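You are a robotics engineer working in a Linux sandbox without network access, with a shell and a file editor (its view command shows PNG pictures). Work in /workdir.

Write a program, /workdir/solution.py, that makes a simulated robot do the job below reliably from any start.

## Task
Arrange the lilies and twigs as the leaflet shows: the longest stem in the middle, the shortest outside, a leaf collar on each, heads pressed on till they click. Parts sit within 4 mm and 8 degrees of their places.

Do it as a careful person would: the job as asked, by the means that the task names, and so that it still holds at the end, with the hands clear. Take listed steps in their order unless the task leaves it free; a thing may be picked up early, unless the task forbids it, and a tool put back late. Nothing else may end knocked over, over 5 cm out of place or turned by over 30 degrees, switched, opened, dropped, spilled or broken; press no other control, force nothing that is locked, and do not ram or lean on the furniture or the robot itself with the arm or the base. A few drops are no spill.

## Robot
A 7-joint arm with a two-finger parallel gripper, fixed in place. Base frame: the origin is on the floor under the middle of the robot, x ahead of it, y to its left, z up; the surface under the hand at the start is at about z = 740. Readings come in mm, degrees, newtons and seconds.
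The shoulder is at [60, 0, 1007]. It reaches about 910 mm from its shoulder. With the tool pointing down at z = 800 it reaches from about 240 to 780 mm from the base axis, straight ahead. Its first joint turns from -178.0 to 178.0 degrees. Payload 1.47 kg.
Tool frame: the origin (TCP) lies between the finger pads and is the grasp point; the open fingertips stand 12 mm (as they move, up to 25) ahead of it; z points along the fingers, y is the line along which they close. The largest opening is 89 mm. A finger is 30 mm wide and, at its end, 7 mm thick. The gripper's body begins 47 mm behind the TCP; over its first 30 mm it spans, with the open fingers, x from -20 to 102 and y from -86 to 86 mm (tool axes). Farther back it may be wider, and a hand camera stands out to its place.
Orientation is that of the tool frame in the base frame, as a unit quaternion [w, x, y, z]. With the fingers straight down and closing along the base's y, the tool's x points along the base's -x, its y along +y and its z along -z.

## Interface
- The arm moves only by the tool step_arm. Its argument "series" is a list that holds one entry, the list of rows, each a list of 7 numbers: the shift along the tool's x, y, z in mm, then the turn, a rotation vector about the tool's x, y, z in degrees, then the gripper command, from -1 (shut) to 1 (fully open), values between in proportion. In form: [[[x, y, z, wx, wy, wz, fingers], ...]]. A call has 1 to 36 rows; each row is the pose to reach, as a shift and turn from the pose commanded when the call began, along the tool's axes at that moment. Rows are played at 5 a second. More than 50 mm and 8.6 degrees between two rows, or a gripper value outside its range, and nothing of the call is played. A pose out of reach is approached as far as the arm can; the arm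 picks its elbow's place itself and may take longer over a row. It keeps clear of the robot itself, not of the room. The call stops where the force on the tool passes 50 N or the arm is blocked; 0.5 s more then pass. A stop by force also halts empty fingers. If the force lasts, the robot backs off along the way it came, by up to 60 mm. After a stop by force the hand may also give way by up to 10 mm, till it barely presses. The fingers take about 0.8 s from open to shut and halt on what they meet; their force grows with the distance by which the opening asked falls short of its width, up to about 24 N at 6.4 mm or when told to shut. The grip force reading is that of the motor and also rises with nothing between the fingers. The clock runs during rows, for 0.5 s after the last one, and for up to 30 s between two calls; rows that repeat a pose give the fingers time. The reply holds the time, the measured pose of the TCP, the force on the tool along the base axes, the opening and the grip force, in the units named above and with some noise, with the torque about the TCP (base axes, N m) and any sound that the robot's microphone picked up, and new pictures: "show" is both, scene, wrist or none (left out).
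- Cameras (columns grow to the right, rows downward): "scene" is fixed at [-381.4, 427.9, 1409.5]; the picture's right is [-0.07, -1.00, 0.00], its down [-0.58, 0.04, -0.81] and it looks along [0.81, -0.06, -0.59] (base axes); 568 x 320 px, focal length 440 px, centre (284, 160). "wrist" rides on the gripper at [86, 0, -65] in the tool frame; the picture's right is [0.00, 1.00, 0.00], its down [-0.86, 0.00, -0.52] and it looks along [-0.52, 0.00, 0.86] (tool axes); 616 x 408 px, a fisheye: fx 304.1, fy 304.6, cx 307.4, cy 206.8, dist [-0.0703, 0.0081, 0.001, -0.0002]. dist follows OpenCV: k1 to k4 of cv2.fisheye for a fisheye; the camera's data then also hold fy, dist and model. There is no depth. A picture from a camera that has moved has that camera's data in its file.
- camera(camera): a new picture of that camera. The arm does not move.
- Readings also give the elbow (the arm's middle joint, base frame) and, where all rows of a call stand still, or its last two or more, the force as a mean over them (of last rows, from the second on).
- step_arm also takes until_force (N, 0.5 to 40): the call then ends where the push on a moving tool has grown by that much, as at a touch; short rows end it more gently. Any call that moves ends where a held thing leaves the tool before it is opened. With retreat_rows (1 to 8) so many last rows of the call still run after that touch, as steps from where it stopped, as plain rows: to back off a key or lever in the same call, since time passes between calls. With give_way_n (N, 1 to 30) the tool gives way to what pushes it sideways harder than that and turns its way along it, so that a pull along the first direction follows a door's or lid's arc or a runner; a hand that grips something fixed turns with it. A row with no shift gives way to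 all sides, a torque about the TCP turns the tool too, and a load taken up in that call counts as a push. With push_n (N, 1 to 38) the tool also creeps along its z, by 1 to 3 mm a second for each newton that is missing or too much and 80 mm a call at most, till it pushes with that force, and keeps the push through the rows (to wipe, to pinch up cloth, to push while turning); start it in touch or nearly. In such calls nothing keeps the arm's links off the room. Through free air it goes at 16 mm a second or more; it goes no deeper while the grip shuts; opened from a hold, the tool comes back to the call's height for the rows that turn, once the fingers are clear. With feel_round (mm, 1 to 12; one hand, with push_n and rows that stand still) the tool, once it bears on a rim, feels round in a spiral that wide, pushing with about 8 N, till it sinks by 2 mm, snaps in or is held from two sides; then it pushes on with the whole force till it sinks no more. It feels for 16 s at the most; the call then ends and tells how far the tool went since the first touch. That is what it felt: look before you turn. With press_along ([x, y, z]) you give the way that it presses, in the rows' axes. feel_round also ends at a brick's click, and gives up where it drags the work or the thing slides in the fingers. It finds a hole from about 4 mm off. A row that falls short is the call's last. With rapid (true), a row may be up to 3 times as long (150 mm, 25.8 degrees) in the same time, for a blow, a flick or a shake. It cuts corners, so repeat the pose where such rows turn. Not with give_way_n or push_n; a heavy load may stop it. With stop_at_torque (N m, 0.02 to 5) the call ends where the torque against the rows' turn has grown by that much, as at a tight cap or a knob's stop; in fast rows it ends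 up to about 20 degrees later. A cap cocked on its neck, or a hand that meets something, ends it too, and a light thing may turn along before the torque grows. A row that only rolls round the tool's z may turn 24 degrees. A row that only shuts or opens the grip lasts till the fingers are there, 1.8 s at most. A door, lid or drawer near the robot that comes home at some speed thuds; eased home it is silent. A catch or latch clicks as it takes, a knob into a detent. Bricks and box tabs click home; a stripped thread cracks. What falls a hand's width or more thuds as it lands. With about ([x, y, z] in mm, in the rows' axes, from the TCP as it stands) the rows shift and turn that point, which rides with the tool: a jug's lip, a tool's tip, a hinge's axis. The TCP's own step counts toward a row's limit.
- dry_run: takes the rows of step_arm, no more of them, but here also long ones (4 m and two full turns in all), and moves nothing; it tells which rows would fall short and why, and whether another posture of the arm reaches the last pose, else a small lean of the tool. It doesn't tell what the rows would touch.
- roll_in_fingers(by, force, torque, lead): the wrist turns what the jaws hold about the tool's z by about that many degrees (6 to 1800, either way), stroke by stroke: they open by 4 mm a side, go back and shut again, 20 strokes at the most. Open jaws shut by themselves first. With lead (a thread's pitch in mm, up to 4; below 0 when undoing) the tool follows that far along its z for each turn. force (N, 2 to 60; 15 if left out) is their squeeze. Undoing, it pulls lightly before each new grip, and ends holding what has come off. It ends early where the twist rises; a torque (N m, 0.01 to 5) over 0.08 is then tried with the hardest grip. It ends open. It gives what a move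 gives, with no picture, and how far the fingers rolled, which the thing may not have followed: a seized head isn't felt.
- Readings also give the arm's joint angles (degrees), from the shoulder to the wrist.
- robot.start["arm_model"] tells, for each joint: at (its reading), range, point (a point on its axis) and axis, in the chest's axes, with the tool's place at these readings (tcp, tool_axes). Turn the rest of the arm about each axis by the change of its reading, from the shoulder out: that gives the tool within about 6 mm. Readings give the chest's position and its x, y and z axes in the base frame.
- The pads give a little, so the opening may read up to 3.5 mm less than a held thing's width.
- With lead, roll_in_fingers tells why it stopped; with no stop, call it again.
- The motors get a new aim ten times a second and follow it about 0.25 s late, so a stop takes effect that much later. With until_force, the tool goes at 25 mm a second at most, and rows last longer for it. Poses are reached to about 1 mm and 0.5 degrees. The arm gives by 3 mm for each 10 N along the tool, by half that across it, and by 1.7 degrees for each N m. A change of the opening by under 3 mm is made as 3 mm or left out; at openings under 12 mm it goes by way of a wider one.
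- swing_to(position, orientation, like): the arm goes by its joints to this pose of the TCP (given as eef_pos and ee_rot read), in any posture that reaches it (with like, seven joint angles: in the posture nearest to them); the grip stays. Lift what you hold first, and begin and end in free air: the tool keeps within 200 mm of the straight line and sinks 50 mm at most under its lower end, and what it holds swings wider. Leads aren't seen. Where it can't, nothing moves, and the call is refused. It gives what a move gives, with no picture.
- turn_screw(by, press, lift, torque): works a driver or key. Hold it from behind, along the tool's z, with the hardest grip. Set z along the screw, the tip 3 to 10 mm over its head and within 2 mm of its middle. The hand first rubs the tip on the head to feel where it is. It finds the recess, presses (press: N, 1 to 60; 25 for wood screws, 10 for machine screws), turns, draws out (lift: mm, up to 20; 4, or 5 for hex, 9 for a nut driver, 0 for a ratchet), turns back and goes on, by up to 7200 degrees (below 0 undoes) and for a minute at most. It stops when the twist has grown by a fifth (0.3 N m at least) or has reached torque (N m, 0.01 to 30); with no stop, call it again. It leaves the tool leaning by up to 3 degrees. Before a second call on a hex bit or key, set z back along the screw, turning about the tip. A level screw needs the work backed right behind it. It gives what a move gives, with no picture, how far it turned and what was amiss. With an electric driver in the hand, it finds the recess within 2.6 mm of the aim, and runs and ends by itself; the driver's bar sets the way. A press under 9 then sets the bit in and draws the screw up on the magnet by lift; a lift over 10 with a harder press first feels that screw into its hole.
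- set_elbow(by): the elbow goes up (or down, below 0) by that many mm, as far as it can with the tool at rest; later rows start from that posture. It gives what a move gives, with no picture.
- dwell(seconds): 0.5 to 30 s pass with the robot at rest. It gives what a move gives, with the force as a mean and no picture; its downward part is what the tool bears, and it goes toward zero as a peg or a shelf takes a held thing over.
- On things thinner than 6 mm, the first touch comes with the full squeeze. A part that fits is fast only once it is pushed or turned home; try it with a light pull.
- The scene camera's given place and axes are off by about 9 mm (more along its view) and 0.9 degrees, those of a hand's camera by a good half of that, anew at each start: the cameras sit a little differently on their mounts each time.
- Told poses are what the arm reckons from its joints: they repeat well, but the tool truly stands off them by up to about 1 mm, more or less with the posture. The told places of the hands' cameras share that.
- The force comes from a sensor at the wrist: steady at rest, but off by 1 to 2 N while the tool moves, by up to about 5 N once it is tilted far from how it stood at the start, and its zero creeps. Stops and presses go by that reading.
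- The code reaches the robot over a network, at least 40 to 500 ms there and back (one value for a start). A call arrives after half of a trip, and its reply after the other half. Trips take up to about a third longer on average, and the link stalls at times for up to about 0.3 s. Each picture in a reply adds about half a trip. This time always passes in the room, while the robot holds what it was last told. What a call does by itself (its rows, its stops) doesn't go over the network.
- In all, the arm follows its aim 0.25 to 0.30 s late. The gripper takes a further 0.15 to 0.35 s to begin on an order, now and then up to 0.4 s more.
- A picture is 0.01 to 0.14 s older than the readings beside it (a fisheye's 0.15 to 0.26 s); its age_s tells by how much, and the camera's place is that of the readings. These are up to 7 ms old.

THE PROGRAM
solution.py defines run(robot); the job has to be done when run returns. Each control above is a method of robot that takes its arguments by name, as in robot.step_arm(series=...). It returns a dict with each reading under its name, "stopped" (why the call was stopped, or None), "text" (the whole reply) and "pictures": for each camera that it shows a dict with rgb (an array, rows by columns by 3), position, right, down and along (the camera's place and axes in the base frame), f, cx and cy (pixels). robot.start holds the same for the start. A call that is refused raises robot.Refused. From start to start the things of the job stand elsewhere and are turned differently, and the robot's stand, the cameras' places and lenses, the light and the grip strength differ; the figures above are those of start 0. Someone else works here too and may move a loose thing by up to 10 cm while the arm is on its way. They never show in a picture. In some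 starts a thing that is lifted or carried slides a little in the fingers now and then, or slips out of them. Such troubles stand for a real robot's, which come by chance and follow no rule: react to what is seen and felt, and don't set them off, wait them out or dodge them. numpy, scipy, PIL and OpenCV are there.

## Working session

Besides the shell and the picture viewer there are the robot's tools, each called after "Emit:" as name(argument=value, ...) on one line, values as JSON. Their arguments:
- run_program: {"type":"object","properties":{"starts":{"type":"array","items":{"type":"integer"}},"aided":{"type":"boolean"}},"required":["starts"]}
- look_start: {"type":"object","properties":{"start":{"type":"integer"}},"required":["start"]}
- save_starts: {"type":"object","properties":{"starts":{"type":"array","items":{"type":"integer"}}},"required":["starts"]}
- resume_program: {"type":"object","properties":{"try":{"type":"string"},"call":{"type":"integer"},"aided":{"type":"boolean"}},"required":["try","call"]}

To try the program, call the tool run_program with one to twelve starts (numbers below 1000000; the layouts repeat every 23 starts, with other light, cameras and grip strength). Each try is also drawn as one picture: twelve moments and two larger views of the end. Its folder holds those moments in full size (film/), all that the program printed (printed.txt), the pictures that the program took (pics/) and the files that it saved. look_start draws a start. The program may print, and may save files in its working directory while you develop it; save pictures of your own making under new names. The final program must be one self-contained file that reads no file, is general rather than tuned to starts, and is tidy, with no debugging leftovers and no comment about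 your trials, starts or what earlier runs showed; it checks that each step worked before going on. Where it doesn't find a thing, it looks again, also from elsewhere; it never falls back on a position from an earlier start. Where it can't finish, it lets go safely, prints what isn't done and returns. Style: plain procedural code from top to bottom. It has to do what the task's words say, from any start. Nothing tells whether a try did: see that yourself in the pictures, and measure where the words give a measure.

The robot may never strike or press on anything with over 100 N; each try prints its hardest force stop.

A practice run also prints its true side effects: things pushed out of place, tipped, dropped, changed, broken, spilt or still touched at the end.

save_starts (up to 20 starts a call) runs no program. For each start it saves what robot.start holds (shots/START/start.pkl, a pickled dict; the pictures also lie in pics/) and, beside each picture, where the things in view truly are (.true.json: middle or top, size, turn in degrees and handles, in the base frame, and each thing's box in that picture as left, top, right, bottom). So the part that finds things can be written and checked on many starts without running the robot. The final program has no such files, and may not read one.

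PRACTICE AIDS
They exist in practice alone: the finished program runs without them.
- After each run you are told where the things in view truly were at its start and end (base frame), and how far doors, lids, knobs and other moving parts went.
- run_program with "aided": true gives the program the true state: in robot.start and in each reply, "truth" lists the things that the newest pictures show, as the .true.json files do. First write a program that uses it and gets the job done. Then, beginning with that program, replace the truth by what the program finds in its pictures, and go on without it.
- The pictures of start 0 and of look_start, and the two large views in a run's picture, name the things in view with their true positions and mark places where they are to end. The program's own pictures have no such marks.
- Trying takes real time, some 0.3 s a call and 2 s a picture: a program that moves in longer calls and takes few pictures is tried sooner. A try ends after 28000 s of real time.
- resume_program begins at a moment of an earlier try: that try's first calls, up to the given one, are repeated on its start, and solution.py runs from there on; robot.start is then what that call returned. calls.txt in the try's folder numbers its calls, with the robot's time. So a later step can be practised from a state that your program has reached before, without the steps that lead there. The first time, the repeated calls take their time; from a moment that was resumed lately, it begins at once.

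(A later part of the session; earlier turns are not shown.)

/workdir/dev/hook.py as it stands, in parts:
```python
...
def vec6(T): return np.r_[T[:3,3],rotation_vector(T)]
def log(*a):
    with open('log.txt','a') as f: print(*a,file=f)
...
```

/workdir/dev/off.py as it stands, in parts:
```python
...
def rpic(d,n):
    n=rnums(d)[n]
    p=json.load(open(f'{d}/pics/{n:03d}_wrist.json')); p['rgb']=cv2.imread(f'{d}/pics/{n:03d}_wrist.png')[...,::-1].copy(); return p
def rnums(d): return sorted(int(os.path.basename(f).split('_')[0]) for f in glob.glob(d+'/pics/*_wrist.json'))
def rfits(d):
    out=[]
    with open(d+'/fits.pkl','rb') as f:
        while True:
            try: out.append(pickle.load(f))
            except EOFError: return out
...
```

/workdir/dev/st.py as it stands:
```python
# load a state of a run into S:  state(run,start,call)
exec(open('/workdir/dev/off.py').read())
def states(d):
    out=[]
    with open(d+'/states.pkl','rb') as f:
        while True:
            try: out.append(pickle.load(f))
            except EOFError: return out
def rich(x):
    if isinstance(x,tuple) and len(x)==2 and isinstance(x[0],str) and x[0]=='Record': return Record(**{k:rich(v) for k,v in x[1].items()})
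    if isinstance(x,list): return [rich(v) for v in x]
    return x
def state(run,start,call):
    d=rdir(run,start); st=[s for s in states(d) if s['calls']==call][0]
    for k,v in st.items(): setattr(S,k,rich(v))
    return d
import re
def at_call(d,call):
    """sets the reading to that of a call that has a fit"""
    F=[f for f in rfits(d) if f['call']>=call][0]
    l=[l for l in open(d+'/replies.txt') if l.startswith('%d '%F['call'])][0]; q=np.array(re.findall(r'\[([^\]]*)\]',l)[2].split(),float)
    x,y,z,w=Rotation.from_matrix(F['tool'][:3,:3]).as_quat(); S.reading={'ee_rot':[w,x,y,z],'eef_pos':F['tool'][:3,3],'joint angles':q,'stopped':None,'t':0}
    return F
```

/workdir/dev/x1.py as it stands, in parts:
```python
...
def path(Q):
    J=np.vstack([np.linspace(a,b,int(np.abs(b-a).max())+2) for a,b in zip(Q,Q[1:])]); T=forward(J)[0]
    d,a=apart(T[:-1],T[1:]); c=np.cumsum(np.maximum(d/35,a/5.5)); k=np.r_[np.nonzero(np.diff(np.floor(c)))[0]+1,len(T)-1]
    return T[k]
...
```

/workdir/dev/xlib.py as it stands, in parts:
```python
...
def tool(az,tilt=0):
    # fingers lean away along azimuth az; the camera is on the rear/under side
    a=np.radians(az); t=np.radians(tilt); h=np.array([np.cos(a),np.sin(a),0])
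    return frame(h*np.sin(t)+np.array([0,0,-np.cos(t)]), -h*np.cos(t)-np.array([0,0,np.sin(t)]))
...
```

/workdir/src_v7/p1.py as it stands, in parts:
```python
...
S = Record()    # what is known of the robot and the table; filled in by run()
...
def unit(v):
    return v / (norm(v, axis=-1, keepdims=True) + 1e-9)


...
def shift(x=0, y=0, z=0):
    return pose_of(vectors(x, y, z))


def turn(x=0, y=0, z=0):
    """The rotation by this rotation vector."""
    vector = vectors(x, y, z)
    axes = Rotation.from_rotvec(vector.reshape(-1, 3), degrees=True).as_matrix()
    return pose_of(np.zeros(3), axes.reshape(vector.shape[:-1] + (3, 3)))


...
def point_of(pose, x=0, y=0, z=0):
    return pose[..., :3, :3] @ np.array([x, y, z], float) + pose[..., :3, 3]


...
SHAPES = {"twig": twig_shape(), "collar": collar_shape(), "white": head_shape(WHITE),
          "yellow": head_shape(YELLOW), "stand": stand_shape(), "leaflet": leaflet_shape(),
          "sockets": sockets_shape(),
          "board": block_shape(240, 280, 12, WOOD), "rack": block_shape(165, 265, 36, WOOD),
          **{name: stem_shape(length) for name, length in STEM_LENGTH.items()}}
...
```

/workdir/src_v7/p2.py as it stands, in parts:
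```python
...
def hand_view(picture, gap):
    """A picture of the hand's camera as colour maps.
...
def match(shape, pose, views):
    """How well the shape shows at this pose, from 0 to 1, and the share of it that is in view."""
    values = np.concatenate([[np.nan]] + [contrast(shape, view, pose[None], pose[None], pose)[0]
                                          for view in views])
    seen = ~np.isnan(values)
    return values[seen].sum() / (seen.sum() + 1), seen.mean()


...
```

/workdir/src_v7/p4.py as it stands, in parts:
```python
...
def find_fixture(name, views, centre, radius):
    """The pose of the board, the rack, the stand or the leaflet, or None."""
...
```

View /workdir/v/sf.png

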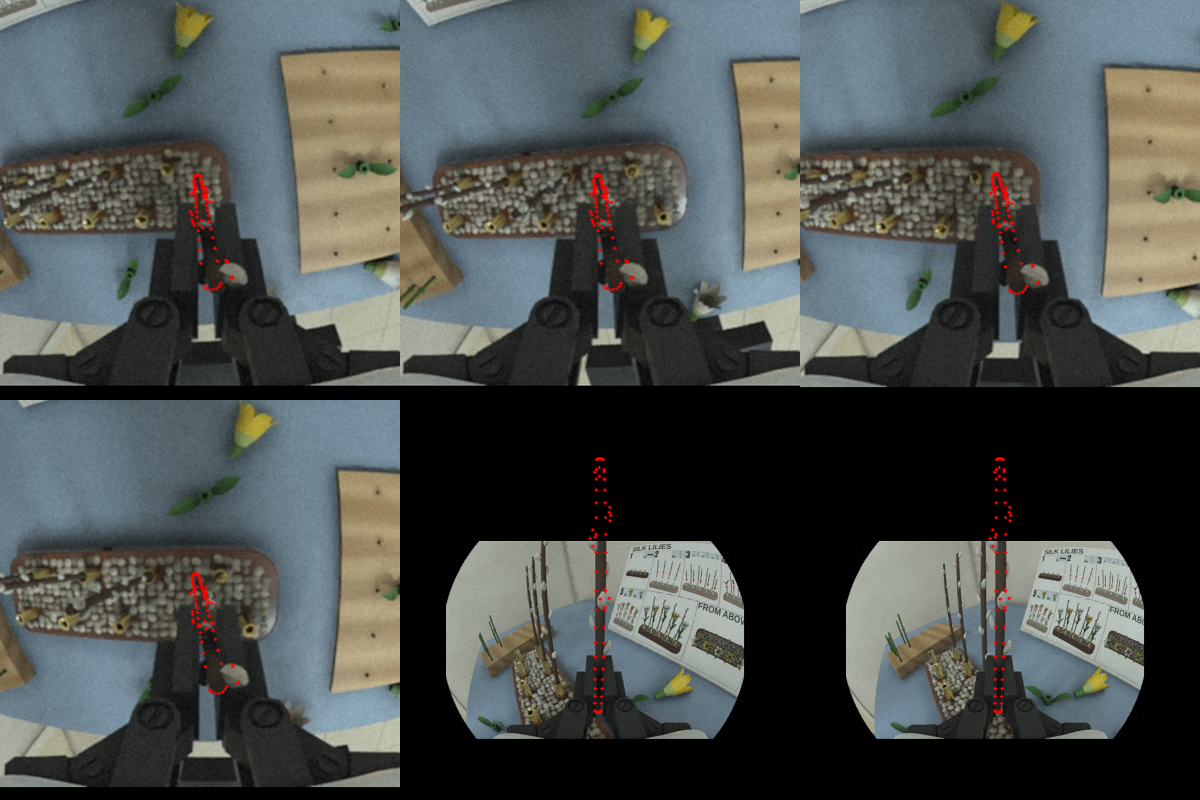

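```bash
cd /workdir && cat > dev/t29.py <<'E'
exec(open('/workdir/dev/st.py').read())
rows=[]
for d in sum([sorted(glob.glob(f'/workdir/runs/{r:03d}_start*')) for r in range(20,30)],[]):
    if not os.path.exists(d+'/fits.pkl'): continue
    L=open(d+'/log.txt').read().split('\n'); FF=[f for f in rfits(d) if f['tag']=='load' and f['kind']=='twig' and f['truth']]
    for a,b in zip(FF,FF[1:]):
        if b['call']-a['call']>8 or not np.allclose(a['after'],b['before']): continue
        i=[k for k,l in enumerate(L) if 'fit load twig #%d '%b['call'] in l][0]; n=0
        for l in L[i+2:]:
            if l.startswith('engage'): n+=1; last=l
            else: break
        if not n: continue
        ang=np.degrees(np.arccos(unit((inv(a['before']@a['pivot'])@a['camera'])[:3,3])[2]))
        t=min([t for t in b['truth'] if 'twig' in t['name']],key=lambda t:norm(point_of(b['tool']@b['after'],z=106.5)-t['centre']))
        W=b['tool']@b['after']; way=W[:3,2]; across=unit(np.cross(way,b['tool'][:3,1])); B=np.array([across,np.cross(way,across)])
        e=[B@(point_of(b['tool']@p,z=106.5)-t['centre']) for p in (a['before'],a['after'],b['after'])]
        foot=B@(b['tool']@b['after']-b['tool']@a['before'])[:3,3]
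        rows.append((ang,n,*np.ravel(e),*foot,max(b['score']),d[-11:],b['call'],last[7:20]))
rows.sort()
A=np.array([r[:11] for r in rows]); print(len(A))
for lo,hi in ((0,22),(22,30),(30,40),(40,60),(60,180)):
    m=(A[:,0]>=lo)&(A[:,0]<hi)
    if m.any(): print(lo,hi,m.sum(),'multi',(A[m,1]>1).sum(),'mean',A[m,2:10].mean(0),'sd',A[m,2:10].std(0))
for r in rows:
    if r[1]>1 or norm(r[8:10])>3.5: print(np.array(r[:11]),r[11:])
E
python dev/t29.py
```

```text
137
0 22 20 multi 1 mean [ 0.07 -0.9  -0.02 -0.35 -0.03 -0.41 -1.95  2.72] sd [0.74 0.63 1.52 0.54 1.84 0.64 2.36 2.09]
30 40 8 multi 0 mean [ 0.    1.4   0.1  -0.4  -0.05 -0.44 -0.55 -4.  ] sd [0.74 1.26 0.63 0.66 0.53 0.71 1.33 3.94]
40 60 101 multi 9 mean [-0.06  1.16 -0.35 -0.28 -0.32 -0.33 -0.54 -3.4 ] sd [0.74 1.66 0.61 0.6  0.7  0.62 1.56 4.2 ]
60 180 8 multi 1 mean [-0.22 -0.36 -0.74 -0.71 -0.59 -0.76  0.07 -0.08] sd [0.92 1.48 0.84 0.38 0.9  0.4  1.62 4.06]
[  1.67   1.    -0.54  -1.48  -5.91  -2.11  -7.17  -2.65 -10.26  -0.2    0.71] ('027_start40', 116, '[-0.4  0. ] F')
[20.16  1.   -0.23 -1.23  0.28  0.03  0.87 -0.03  0.13  3.92  0.65] ('027_start40', 93, '[-0.4  0. ] T')
[20.24  1.    0.51  1.58 -0.54 -0.94 -0.5  -0.84 -2.38 -5.35  0.63] ('023_start26', 149, '[0 0] True he')
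[20.25  1.    0.43 -0.54 -0.03  0.48 -0.81  0.25 -3.29  3.49  0.61] ('026_start44', 109, '[-1.  0.] Tru')
[20.26  1.   -0.45 -0.98  0.71  0.02  0.67  0.04 -0.09  4.2   0.54] ('027_start40', 48, '[-0.4  0. ] T')
[20.28  1.    0.51 -0.91 -0.5  -0.23  0.4  -0.07 -1.38  3.33  0.63] ('021_start23', 143, '(0, 0) True h')
[20.29  1.   -0.62 -0.9  -0.14 -0.63 -0.23 -0.4  -2.44  2.83  0.63] ('027_start29', 171, '[-0.4  0. ] T')
[20.3   1.   -0.59 -0.86 -0.69  0.03 -0.63  0.02 -1.91  3.42  0.61] ('026_start44', 133, '[-1.  0.] Tru')
[20.31  1.   -0.24 -1.64 -0.42 -0.39 -0.1  -0.41 -0.45  4.08  0.65] ('023_start41', 129, '[0 0] True he')
[20.33  1.    0.92 -0.49  0.05  0.27  0.15  0.22 -2.28  3.33  0.59] ('028_start63', 87, '[-0.4  0. ] T')
[20.36  1.    0.85 -1.04  0.94 -0.6   0.97 -0.58 -2.34  2.6   0.63] ('029_start58', 92, '[-0.4  0. ] T')
[20.37  1.    0.38 -0.9  -0.58 -0.23 -0.67 -0.12 -3.34  3.23  0.57] ('026_start44', 156, '[-1.  0.] Tru')
[20.48  1.    0.98 -1.17  0.36 -0.69  0.16 -0.84 -2.59  3.45  0.63] ('028_start63', 43, '[-0.4  0. ] T')
[20.49  5.    0.84 -0.86  1.67 -0.28  2.65  0.33  1.43  4.85  0.52] ('029_start58', 118, '[-1.2 -1.4] T')
[20.7   1.    0.05 -0.96 -0.01 -0.58 -0.46 -0.57 -3.38  2.38  0.56] ('026_start64', 131, '[-0.4  0. ] T')
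[20.82  1.   -0.33 -1.    1.36  0.25  0.55 -0.44 -1.67  3.1   0.7 ] ('027_start40', 71, '[-0.4  0. ] T')
[32.04  1.   -0.23  1.72 -0.73 -0.55 -0.73 -0.49 -1.95 -5.27  0.67] ('025_start26', 149, '[0. 0.] True ')
[32.13  1.   -0.06  2.59  0.41  0.17  0.09  0.13 -1.08 -5.63  0.54] ('029_start58', 45, '[-0.4  0. ] T')
[32.17  1.    1.33  1.22  0.83 -1.72  0.26 -1.95 -1.64 -6.12  0.65] ('028_start46', 138, '[-0.4  0. ] T')
[32.18  1.   -1.36 -1.75 -0.45  0.63 -0.66  0.58  1.46  6.39  0.71] ('028_start50', 559, '[-0.4  0. ] T')
[32.3   1.    0.13  1.55 -0.82 -0.11 -0.69 -0.05 -0.86 -4.85  0.58] ('028_start50', 535, '[-0.4  0. ] T')
[32.53  1.   -0.13  1.51  0.87 -0.83  0.6  -0.91  0.68 -5.25  0.62] ('029_start54', 45, '[-0.4  0. ] T')
[32.56  1.   -0.42  2.01  0.48 -0.38  0.55 -0.53  1.1  -5.68  0.71] ('028_start62', 92, '[-0.4  0. ] T')
[32.76  1.    0.74  2.32  0.2  -0.37  0.22 -0.32 -2.08 -5.57  0.62] ('027_start39', 96, '[-0.4  0. ] T')
[42.95  6.   -0.14 -0.48 -0.92 -1.25 -2.   -1.26 -1.28 -0.68  0.64] ('029_start58', 247, '[0.1 0.8] Fal')
[43.73  2.   -1.79  0.53 -1.88  0.35 -1.76  0.37  0.61 -0.42  0.75] ('023_start48', 97, '[-2  0] True ')
[43.75  1.    0.85  1.72 -0.1  -0.94  0.16 -1.12 -0.29 -5.75  0.77] ('025_start26', 94, '[0. 0.] True ')
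[44.    1.    0.35  1.81 -0.8  -0.2  -0.63 -0.31 -1.75 -5.31  0.64] ('028_start47', 117, '[-0.4  0. ] T')
[44.03  2.    0.23  1.87 -1.   -0.42 -1.38 -0.36 -3.66 -5.36  0.63] ('027_start42', 138, '[-2.  0.] Tru')
[44.1   1.   -0.18  2.37 -0.42 -0.05 -0.4  -0.16  0.1  -6.07  0.66] ('029_start57', 116, '[-0.4  0. ] T')
[44.11  1.   -1.28 -1.28 -1.14  0.19 -1.01  0.12  0.69  4.8   0.74] ('027_start29', 118, '[-0.4  0. ] T')
[44.11  1.   -0.03  1.74 -1.2  -0.46 -1.21 -0.68 -1.94 -5.93  0.7 ] ('027_start42', 89, '[-0.4  0. ] T')
[44.11  1.   -0.3   2.33 -0.25  0.   -0.29 -0.01  0.61 -6.19  0.59] ('029_start55', 101, '[-0.4  0. ] T')
[44.13  1.   -0.38  2.13 -0.16  0.13 -0.69  0.25 -1.33 -4.9   0.65] ('025_start31', 49, '[0. 0.] True ')
[44.13  1.    0.02  2.02 -0.5  -0.21 -0.14 -0.38 -0.48 -6.49  0.59] ('029_start55', 124, '[-0.4  0. ] T')
[44.19  1.    0.21  1.58 -1.04 -0.56 -1.64 -0.52 -4.39 -5.51  0.54] ('027_start29', 93, '[-0.4  0. ] T')
[44.19  1.    0.38  2.23 -0.34  0.38 -0.08  0.4  -2.   -5.2   0.64] ('028_start47', 69, '[-0.4  0. ] T')
[44.2   1.   -0.18  2.26 -0.15  0.58 -0.13  0.54 -0.3  -5.01  0.66] ('025_start41', 65, '[0. 0.] True ')
[44.2   1.    1.53  1.56  0.08 -1.07  0.03 -1.17 -2.54 -6.25  0.65] ('026_start64', 87, '[-0.4  0. ] T')
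[44.21  1.    0.96  2.42 -0.78 -0.39 -0.6  -0.48 -1.78 -6.32  0.76] ('025_start26', 116, '[0. 0.] True ')
[44.24  1.   -0.19  1.86 -0.61 -0.26 -0.36 -0.24 -0.05 -5.26  0.67] ('028_start47', 142, '[-0.4  0. ] T')
[44.24  1.    0.62  2.09 -0.23 -0.73  0.18 -0.78 -1.55 -6.02  0.77] ('023_start26', 78, '[0 0] True he')
[44.24  1.    0.78  1.75 -0.88 -1.09 -0.86 -1.11 -3.2  -6.    0.7 ] ('023_start26', 100, '[0 0] True he')
[44.24  1.   -0.17  2.08 -0.52 -0.73 -0.6  -0.73 -1.32 -5.84  0.76] ('023_start26', 122, '[0 0] True he')
[44.24  1.   -0.6   2.12 -0.4  -0.25 -0.22 -0.32  0.24 -5.76  0.64] ('029_start54', 89, '[-0.4  0. ] F')
[44.25  1.    0.18  2.38 -0.79  0.69 -0.68  0.73 -0.96 -4.91  0.71] ('025_start41', 87, '[0. 0.] True ')
[44.26  1.    1.22  1.48 -0.85 -0.77 -0.69 -0.87 -1.66 -6.08  0.63] ('027_start42', 114, '[-0.4  0. ] T')
[44.27  1.    0.16  2.33  0.13  0.03  0.04  0.11  0.47 -6.15  0.67] ('029_start59', 136, '[-0.4  0. ] T')
[44.28  1.    0.04  1.85 -0.76 -0.41 -0.85 -0.54 -1.87 -5.39  0.73] ('021_start23', 72, '(0, 0) True h')
[44.28  1.   -1.01  1.49 -0.66 -0.76 -0.94 -0.77 -0.66 -5.42  0.74] ('021_start23', 96, '(0, 0) True h')
[44.28  1.    0.19  1.62 -0.73 -0.03 -1.   -0.2  -1.64 -4.56  0.68] ('028_start50', 209, '[-0.4  0. ] T')
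[44.28  1.    0.89  1.83  0.41 -0.01  0.53 -0.14 -1.35 -5.11  0.7 ] ('023_start31', 110, '[0 0] True he')
[44.28  1.    1.1   2.69  0.95  0.78  0.74  0.75 -1.94 -5.    0.64] ('023_start31', 88, '[0 0] True he')
[44.28  1.   -0.51  2.05 -0.42  0.15 -0.39  0.07 -0.99 -5.09  0.66] ('023_start31', 44, '[0 0] True he')
[44.28  1.    1.06  1.97  0.02  0.04  0.62 -0.12 -0.95 -5.23  0.62] ('023_start31', 66, '[0 0] True he')
[44.28  1.    0.14 -2.14  0.42 -0.57  0.71 -0.59  1.16  4.68  0.79] ('026_start71', 70, '[-0.4  0. ] T')
[44.28  1.    1.01  2.58 -0.2  -0.07  0.02 -0.11 -3.33 -5.55  0.75] ('025_start26', 71, '[0. 0.] True ')
[44.3   2.   -0.75  2.31 -0.33  0.09 -0.36  0.14  0.9  -4.77  0.7 ] ('027_start38', 113, '[-2.  0.] Fal')
[44.3   1.    0.04 -2.03  0.26 -0.47  0.87 -0.31  1.52  4.79  0.76] ('026_start71', 96, '[-0.4  0. ] T')
[44.3   1.    0.45  2.08 -1.1   0.09 -1.27  0.09 -3.42 -4.99  0.73] ('025_start48', 93, '[0. 0.] True ')
[44.31  1.    0.29  1.61 -0.68 -0.55 -0.18 -0.67  0.02 -5.71  0.63] ('024_start36', 129, '[0. 0.] True ')
[44.31  1.    0.04  1.67  0.2  -0.49  0.02 -0.54 -0.57 -5.41  0.77] ('026_start72', 98, '[-0.4  0. ] F')
[44.31  1.   -1.    1.84 -1.25 -0.09 -1.41 -0.12 -1.32 -5.33  0.74] ('023_start41', 64, '[0 0] True he')
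[44.31  1.   -0.22  1.1  -1.18 -0.96 -1.41 -0.93 -3.08 -4.75  0.62] ('023_start41', 107, '[0 0] True he')
[44.31  1.   -0.43  2.79 -0.92  0.99 -0.67  0.94 -0.67 -5.23  0.7 ] ('023_start41', 86, '[0 0] True he')
[44.31  1.   -0.7   2.32 -0.71  0.33 -0.64  0.22 -0.62 -5.21  0.66] ('028_start47', 93, '[-0.4  0. ] T')
[44.31  1.    0.34  1.99  0.33 -0.23  0.14 -0.28 -0.56 -5.74  0.63] ('024_start36', 85, '[0. 0.] True ')
[44.32  1.   -0.06  2.39 -0.06  0.1  -0.2   0.04 -0.85 -5.8   0.7 ] ('029_start55', 78, '[-0.4  0. ] T')
[44.33  1.    0.81  1.16 -0.11 -1.68  0.06 -1.73 -1.73 -6.45  0.68] ('028_start46', 91, '[-0.4  0. ] T')
[44.33  1.    0.16  2.22  0.14 -0.04 -0.06 -0.19 -0.46 -5.24  0.64] ('027_start38', 91, '[-0.4  0. ] F')
[44.33  1.    0.12  2.02 -0.64 -0.19 -0.76 -0.24 -1.25 -5.49  0.66] ('024_start36', 152, '[0. 0.] True ')
[44.34  1.    0.47  1.93 -0.46 -0.85 -0.49 -1.01 -2.75 -6.67  0.69] ('026_start64', 64, '[-0.4  0. ] T')
[44.35  1.   -0.8   1.62 -0.37 -0.6  -0.58 -0.84  0.14 -5.94  0.69] ('029_start57', 46, '[-0.4  0. ] T')
[44.38  1.    0.5   2.53 -0.09  0.63 -0.04  0.62 -0.67 -4.75  0.64] ('025_start31', 73, '[0. 0.] True ')
[44.39  1.   -0.42 -2.15  0.06  0.43 -0.08  0.35  2.11  5.6   0.66] ('028_start50', 139, '[-0.4  0. ] F')
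[44.4   1.   -0.28 -1.99  0.06  0.56 -0.28  0.48  0.98  5.49  0.67] ('028_start50', 163, '[-0.4  0. ] F')
[44.4   1.   -0.64  2.16 -0.55 -0.23 -0.55 -0.33 -0.84 -5.86  0.66] ('029_start57', 70, '[-0.4  0. ] T')
[44.41  2.   -0.5   1.8  -2.09 -0.55 -2.1  -0.47 -3.46 -5.16  0.7 ] ('026_start44', 81, '[-2.  0.] Tru')
[44.44  1.   -1.15 -1.57  0.21  0.51  0.39  0.55  2.14  5.6   0.78] ('025_start48', 71, '[0. 0.] True ')
[44.45  1.   -0.12  2.65  0.11  0.69 -0.83  0.72 -2.23 -5.01  0.64] ('025_start31', 95, '[0. 0.] True ')
[44.45  1.   -0.56  1.99 -0.15 -0.62 -0.2  -0.73  0.49 -6.1   0.65] ('028_start51', 92, '[-0.4  0. ] T')
[44.45  1.   -1.93 -2.01 -0.57  0.52 -1.11  0.26  2.6   5.38  0.63] ('028_start50', 187, '[-0.4  0. ] F')
[44.46  1.   -0.38  2.6  -1.17 -0.05 -1.29 -0.08 -0.   -6.15  0.71] ('029_start54', 112, '[-0.4  0. ] T')
[44.46  1.    0.11  1.58  0.03 -0.77  0.16 -0.79  0.52 -5.31  0.63] ('029_start59', 92, '[-0.4  0. ] T')
[44.46  1.   -0.07  2.44 -0.21  0.42 -0.88  0.55 -2.11 -4.68  0.66] ('025_start41', 109, '[0. 0.] True ')
[44.47  1.    0.57  2.13  0.32 -0.22  0.15 -0.35 -0.53 -5.68  0.66] ('029_start59', 70, '[-0.4  0. ] T')
[44.47  1.   -0.36 -2.35  0.22 -0.35  1.1  -0.38  3.46  5.3   0.77] ('023_start48', 149, '[0 0] True he')
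[44.47  2.   -1.56 -2.55 -0.51 -0.56  0.3  -0.58  2.85  5.64  0.8 ] ('023_start48', 122, '[0 0] True he')
[44.47  1.   -0.82 -2.58  0.18 -0.56  0.57 -0.6   1.94  5.29  0.79] ('023_start48', 171, '[0 0] True he')
[44.47  7.    0.4   2.29 -0.77  0.25 -0.94  0.29 -2.72 -5.01  0.77] ('023_start48', 69, '[4 0] False h')
[44.47  1.   -0.25 -1.87  0.06 -0.76  0.04 -0.86  0.92  4.75  0.74] ('021_start25', 151, '(0, 0) False ')
[44.47  1.    0.16  2.11 -0.62 -0.84 -0.49 -0.93 -1.3  -6.43  0.75] ('021_start25', 174, '(0, 0) False ')
[44.47  2.   -0.56 -2.55 -1.39 -1.26 -1.33 -1.19 -0.68  4.71  0.72] ('021_start25', 98, '(-2, 0) True ')
[44.47  1.   -0.29 -2.03 -1.17 -0.37 -1.31 -0.46  0.22  4.69  0.75] ('021_start25', 125, '(0, 0) True h')
[44.49  1.    0.42  1.74  0.54 -0.46  1.01 -0.46 -0.2  -5.44  0.75] ('026_start72', 120, '[-0.4  0. ] T')
[44.5   1.    0.74  2.1   0.28 -0.2  -0.41 -0.18 -2.01 -6.1   0.66] ('029_start55', 148, '[-0.4  0. ] T')
[44.5   1.   -0.12  1.8  -0.08 -0.76 -0.25 -0.8  -0.68 -5.97  0.7 ] ('028_start51', 47, '[-0.4  0. ] T')
[44.52  1.    0.43  1.83 -0.15 -0.61  0.37 -0.67 -0.48 -5.45  0.63] ('027_start38', 46, '[-0.4  0. ] T')
[44.53  1.    0.06  2.28  0.25  0.52  0.27  0.38 -0.07 -5.11  0.69] ('025_start31', 117, '[0. 0.] True ')
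[44.53  1.    0.41  1.56 -0.64 -0.53 -0.66 -0.68 -2.06 -5.04  0.68] ('027_start42', 66, '[-0.4  0. ] T')
[44.55  1.   -1.29  1.92 -0.13 -0.57 -0.34 -0.7   2.41 -6.48  0.66] ('029_start54', 811, '[-0.1 -0.6] T')
[44.57  1.    0.05  0.86 -0.34 -1.66 -0.42 -1.68 -0.55 -5.53  0.66] ('028_start51', 114, '[-0.4  0. ] T')
[44.58  1.   -0.31  2.67 -0.42  0.38 -0.32  0.45  0.06 -5.62  0.62] ('024_start36', 107, '[0. 0.] True ')
[44.59  1.    0.67  2.42  0.16  0.06  0.94  0.1   0.34 -4.91  0.57] ('027_start38', 68, '[-0.4  0. ] T')
[44.59  1.   -1.19 -1.78  0.07 -0.24  0.38 -0.19  3.57  4.64  0.76] ('027_start33', 46, '[-0.4  0. ] T')
[44.59  1.    0.99  0.94 -0.45 -2.13 -0.47 -2.3  -2.25 -6.55  0.63] ('028_start46', 115, '[-0.4  0. ] T')
[44.59  1.   -0.37  2.29 -0.5  -0.24 -0.38 -0.28 -0.18 -5.84  0.74] ('026_start71', 118, '[-0.4  0. ] T')
[44.59  1.   -0.49  1.44 -0.07 -0.73  0.03 -0.74 -1.16 -5.27  0.79] ('026_start72', 74, '[-0.4  0. ] T')
[44.64  1.    0.46  2.1  -0.25 -0.51 -0.16 -0.46 -1.41 -6.24  0.75] ('028_start62', 70, '[-0.4  0. ] T')
[44.65  1.    0.66 -1.77  1.03 -0.24  1.22 -0.24  1.1   4.41  0.76] ('026_start71', 140, '[-0.4  0. ] T')
[44.66  1.   -1.07  1.7  -1.12 -1.11 -0.82 -1.22 -0.68 -6.1   0.76] ('027_start39', 73, '[-0.4  0. ] T')
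[44.67  1.    0.82  1.99 -1.05  0.06 -0.24  0.05 -1.71 -5.05  0.72] ('025_start48', 140, '[-1.7  0. ] T')
[44.7   1.    1.07  2.3   1.06  0.27  0.94  0.3   0.54 -4.53  0.62] ('029_start53', 144, '[-0.4  0. ] T')
[44.71  1.    0.24  1.51  0.23 -0.73  0.1  -0.87 -0.82 -5.73  0.65] ('029_start54', 67, '[-0.4  0. ] T')
[44.78  2.   -2.67 -2.23 -1.2  -0.18 -1.05 -0.2   2.24  5.33  0.76] ('025_start48', 115, '[-1.7  0. ] T')
[44.8   1.   -0.79  1.63 -1.23 -1.14 -1.01 -1.3  -1.42 -6.44  0.63] ('026_start64', 109, '[-0.4  0. ] T')
[44.81  1.    0.28  1.54  0.42 -0.73  0.49 -0.83  0.13 -6.46  0.61] ('029_start59', 114, '[-0.4  0. ] T')
[44.82  1.   -1.24 -2.39 -0.06 -0.43  0.31 -0.45  2.22  6.19  0.73] ('029_start53', 190, '[-0.4  0. ] T')
[44.84  1.    1.04  2.24  0.39  0.47  0.25  0.4  -0.46 -5.01  0.67] ('029_start53', 166, '[-0.4  0. ] F')
[44.84  1.   -0.6   1.81 -0.85 -0.54 -0.56 -0.64 -0.91 -5.87  0.66] ('029_start57', 93, '[-0.4  0. ] T')
[44.87  1.   -0.39 -3.24  0.02 -1.96 -0.44 -2.09  0.77  4.73  0.66] ('028_start51', 70, '[-0.4  0. ] F')
[44.92  1.    0.88  2.62 -0.39  1.01  0.34  0.86 -0.91 -3.6   0.55] ('029_start53', 120, '[-0.4  0. ] T')
[56.28  1.    0.17 -1.55  0.53  0.11 -0.17  0.05 -0.8   3.8   0.65] ('021_start23', 120, '(0, 0) True h')
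[56.33  1.   -0.65  2.55 -1.6   0.17 -1.59 -0.18 -0.08 -5.66  0.72] ('027_start33', 95, '[-0.4  0. ] F')
[68.26  1.   -1.38 -2.54 -1.   -1.55 -1.23 -1.57  1.29  3.9   0.74] ('027_start39', 124, '[-0.4  0. ] F')
[68.33  1.   -1.76  0.98 -1.84 -0.77 -1.45 -0.86  3.58 -3.93  0.75] ('027_start33', 69, '[-0.4  0. ] F')
[68.47  1.    0.14 -1.73 -0.34 -0.4  -0.09 -0.3   0.44  4.81  0.77] ('028_start62', 116, '[-0.4  0. ] T')
[68.55  1.    0.6   1.16  0.17 -0.56  0.31 -0.62 -0.4  -4.04  0.75] ('027_start33', 118, '[-0.4  0. ] T')
[68.57  1.    0.88 -1.86 -0.23 -0.78  0.23 -0.92 -0.66  4.38  0.73] ('027_start39', 151, '[-0.4  0. ] T')
[68.6   1.   -0.12  0.64 -1.17 -0.82 -1.31 -0.85 -1.14 -4.32  0.8 ] ('026_start72', 144, '[-0.4  0. ] T')
[68.8   2.    0.65  1.39  0.44 -0.15  0.64 -0.19 -0.49 -4.11  0.72] ('028_start62', 141, '[-2.  0.] Tru')
```

```bash
cd /workdir && for r in 27 28 29; do for d in runs/0${r}_start*; do awk '/^=== step/{s=$3} /^engage/&&s<9{h=$0; sub(/.*\] (True|False) height/,"",h); split(h,a," "); f=$NF; sub(/\]/,"",f); printf "%s:%s%s/%s ", s, ($0~/True/?"T":"F"), a[1], f} END{print ""}' $d/log.txt | cut -c1-230; done; done
```

```text
0:T-0.8/2.3 1:T0.3/2.8 2:F2.0/-0.2 3:T-1.2/1.0 4:F0.8/0.0 5:F0.7/-0.1 6:T0.8/3.0 7:F0.2/0.2 8:F0.3/-0.1 
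0:T0.2/3.5 1:F-0.3/0.5 2:F0.3/1.1 3:T-0.8/2.4 4:F1.1/0.9 5:F0.8/0.7 6:F0.7/0.6 7:F-0.1/1.1 8:F0.1/0.6 
0:T-0.9/1.5 1:T-0.9/3.5 2:F0.1/1.3 3:F27.2/0.6 3:F-0.4/0.6 4:F0.8/0.8 5:T-0.1/3.5 6:F0.6/1.2 7:T-0.3/4.1 8:F0.4/1.4 
0:T-0.8/2.8 1:T-0.3/1.4 2:F-0.8/-0.1 3:T-0.4/2.6 4:T0.1/2.8 5:T0.1/2.9 6:T0.5/2.2 7:T-0.3/2.0 8:T-0.1/2.4 
0:T-0.3/2.6 1:T-0.9/2.1 2:T-0.5/3.7 3:F1.1/0.8 3:F15.3/2.0 
0:T-0.7/2.2 1:T-0.9/2.6 2:T-0.7/2.0 3:F26.8/0.2 3:T-1.1/2.7 4:F0.9/0.7 5:F1.3/0.6 6:F0.8/0.5 7:F1.0/0.7 8:F29.0/-0.1 8:F29.2/0.1 8:F29.2/-0.1 8:F29.4/0.2 8:F1.2/0.2 
0:T-0.9/2.7 1:T-1.1/0.9 2:T-0.4/2.1 3:T-1.0/1.0 4:F0.9/0.0 5:F1.3/0.3 6:F1.2/0.4 7:F27.8/0.1 7:F1.2/0.7 8:F0.8/0.4 
0:T-1.1/1.3 1:T-1.0/1.5 2:T-1.1/1.5 3:T-1.0/2.7 4:F1.0/-0.7 5:F1.1/-0.2 6:F1.0/-0.1 7:F-0.0/0.1 8:F0.7/0.4 
0:F1.1/0.4 1:F-0.3/0.2 2:F0.6/0.5 3:T-0.7/2.8 4:F1.6/0.1 5:F1.0/0.2 6:F0.3/-0.1 7:F1.4/0.3 8:F26.2/-0.1 8:F0.9/0.3 2:T-1.5/0.1 3:T-2.1/0.0 
0:T-0.8/2.6 1:F1.1/0.2 2:T-0.9/1.7 3:T-1.1/2.0 4:F0.2/0.9 5:F0.6/0.6 6:F0.5/0.6 7:F26.4/-0.2 7:F-0.1/-0.3 8:F1.3/0.4 
0:T-0.2/3.1 1:T-0.3/3.1 2:T-0.7/3.6 3:F27.5/0.7 3:T-0.7/3.1 4:F0.9/0.8 5:F0.9/0.7 6:F0.8/1.1 7:T-0.3/2.9 8:T0.0/3.2 
0:T-0.4/3.1 1:T-0.1/3.0 2:T0.4/2.7 3:T-0.4/2.3 4:F1.0/0.6 5:F0.9/0.6 6:T0.0/3.1 7:T0.1/3.7 8:T0.0/3.1 
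0:T-0.6/2.8 1:T-0.1/3.5 2:F-1.1/0.5 3:T-0.9/2.0 4:F0.2/0.3 5:F0.1/0.4 6:F0.3/0.1 7:F0.2/1.1 8:F0.6/0.5 
0:T-1.0/1.7 1:T-0.6/2.9 2:F-0.8/0.9 3:T-1.9/0.6 4:F0.7/1.1 5:T0.5/3.5 6:F0.6/0.9 7:T0.2/3.2 8:F-0.0/0.8 2:F5.0/0.7 2:F21.2/1.1 2:F21.3/1.0 2:F21.3/1.1 2:F21.4/0.9 2:F21.3/1.2 2:F21.5/1.0 2:T-1.4/1.7 2:T-2.1/0.2 
0:T-0.5/3.0 1:T-0.3/3.7 2:T-0.7/3.2 3:T-0.7/2.8 4:F4.5/0.7 5:F0.8/0.9 6:F1.0/0.6 7:F25.2/2.1 7:T-0.1/3.9 8:F29.4/0.9 8:F29.6/0.8 8:F29.6/0.8 8:F29.5/1.1 8:F29.6/1.0 8:F29.5/0.7 8:F29.8/0.8 8:F29.6/0.8 8:F29.5/1.0 8:F29.4/0.9 8:F29
0:T-0.9/1.3 1:T-0.6/2.6 2:T-0.8/2.1 3:T-1.1/2.1 4:F0.3/0.7 5:F0.6/1.0 6:F0.7/0.9 7:F0.3/0.7 8:F0.8/1.0 
0:T-1.5/0.7 1:T-0.8/2.7 2:T-0.7/2.1 3:F27.2/0.7 3:F27.4/0.5 3:F27.6/0.7 3:F27.1/0.2 3:T-1.7/0.0 3:T-0.7/3.1 3:F27.4/0.7 3:F30.1/0.9 3:F27.4/0.7 3:F27.5/0.7 3:F28.9/0.8 3:F2.1/1.3 4:F0.8/0.3 5:F1.5/0.5 6:F0.3/0.4 7:F27.3/0.0 7:F25.
0:T-0.4/3.2 1:T0.0/3.5 2:T-0.8/1.8 3:T-1.1/3.0 4:F1.2/1.5 5:F0.5/1.4 6:F1.5/1.0 7:T-0.1/4.0 8:F0.6/1.2 
```

```bash
cd /workdir && grep -n -B2 -A6 "fixture doubt" runs/029_start54/log.txt | cut -c1-170; grep -c "fixture doubt" runs/02[6-9]*/log.txt | grep -v ":0"; cat runs/02[7-9]*/log.txt | grep "fit stand" | awk '{m=$(NF-2)>$(NF-1)?$(NF-2):$(NF-1); if($NF>0.8) print m}' | sort -n | uniq -c | head -16 | tr '\n' ' '; grep -nE "^(6[3-8][0-9]) " runs/029_start54/replies.txt | awk -F'[][]' '{split($4,f,","); if (f[1]^2+f[2]^2+f[3]^2>6 || $0!~/None/) print}' | cut -c1-200
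```

```text
573-plan twig [260.1 514.8 850.8] n 1 (array([182. ,   6.7,   0. ,   0. ,   0. ]), '14+4', array([ 67.6,  14.9,  -0.1,  89. ,   1.8,  76.2, -61.3]))
574-gap 6.4 6.7 [-0.3 -0.9  0.2  0.7 -0.3 -0.4]
575:fixture doubt stand 0.030241266098760423 0.9475587703435805
576-  fit load twig #804 p273 d [ 0.2  0.  -0.  -1.9 -0.8 -1.3] score 0.58 0.57 ERR [ 0.6  0.5 -0.2] tilt 3/3 yaw 42/42.0
577-  fit stand stand #804 p273 d [0. 0. 0. 0. 0. 0.] score 0.04 0.05 1.71 
578-  fit load twig #811 p275 d [-0.3  0.1 -0.  -0.2 -0.1 -3.5] score 0.63 0.66 ERR [-0.3 -0.7 -0.4] tilt 7/7 yaw -40/-36.0
579-  fit stand stand #811 p275 d [0. 0. 0. 0. 0. 0.] score 0.04 0.04 3.44 
580-engage [-0.1 -0.6] True height -2.1 of 27.5 [-0.5, 1.0, 0.2]
581-  fit stand stand #817 p277 d [ 4.4 20.2  0.   0.   0.  -2.1] score 0.04 0.21 1.83 
runs/028_start50/log.txt:1
runs/029_start54/log.txt:1
runs/029_start55/log.txt:1
      1 0.04       1 0.05       6 0.09       6 0.10       8 0.11      10 0.12      14 0.13      19 0.14      26 0.15      19 0.16      33 0.17      38 0.18      44 0.19      67 0.20      71 0.21      66 0.22 670:669 1984.6 [481.6, 188.4, 982.5] [-2.2, 2.3, 2.8] 25.2 1.5 [ 50.  -4. -26. 119.  -2.  63.   4.] None []
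671:670 1986.4 [505.1, 126.0, 981.8] [-1.8, 2.4, 1.4] 25.2 0.8 [ 46.  -4. -30. 119.  -2.  62.  -4.] None []
```

```bash
cd /workdir && cat > /tmp/a.py <<'E'
exec(open('/workdir/dev/st.py').read())
d=state(29,54,774); N=rnums(d)
F=[f for f in rfits(d) if f['call']==804][0]; print(F['views'],N[266:276])
S.cast,S.mount,S.camera=F['cast'],F['mount'],F['camera']
V=[hand_view(rpic(d,n),6.4) for n in range(268,274)]
print([v.tool[:3,3] for v in V])
B=S.fixtures['stand']; T=shift(446,281,740)@turn(z=-143)
print('true',match(SHAPES['stand'],T,V[:4]),match(SHAPES['sockets'],T,V[:4]),'bel',match(SHAPES['stand'],B,V[:4]))
r=find_fixture('stand',V[:4],B[:3,3],150); print(r is not None and vec6(r))
cv2.imwrite('v/sf.png',np.vstack([np.hstack([v.lens['rgb'] for v in V[k:k+3]]) for k in (0,3)])[...,::-1])
E
python /tmp/a.py
```

```text
[(268, 6.4), (269, 6.4)] [847, 850, 858, 859, 863, 864, 869, 870, 876, 877]
[array([ 439.7 ,  190.14, 1049.08]), array([ 436.92,  220.18, 1054.9 ]), array([ 457.62,  389.21, 1130.69]), array([ 484.96,  219.51, 1161.22]), array([ 363.46,  431.06, 1048.7 ]), array([ 450.13,  421.61, 1048.73])]
true (np.float64(0.3613271656713264), np.float64(0.890497737556561)) (np.float64(0.1441497687720716), np.float64(0.9342588811759902)) bel (np.float64(-0.0008382299856178885), np.float64(0.9239819004524887))
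False
```

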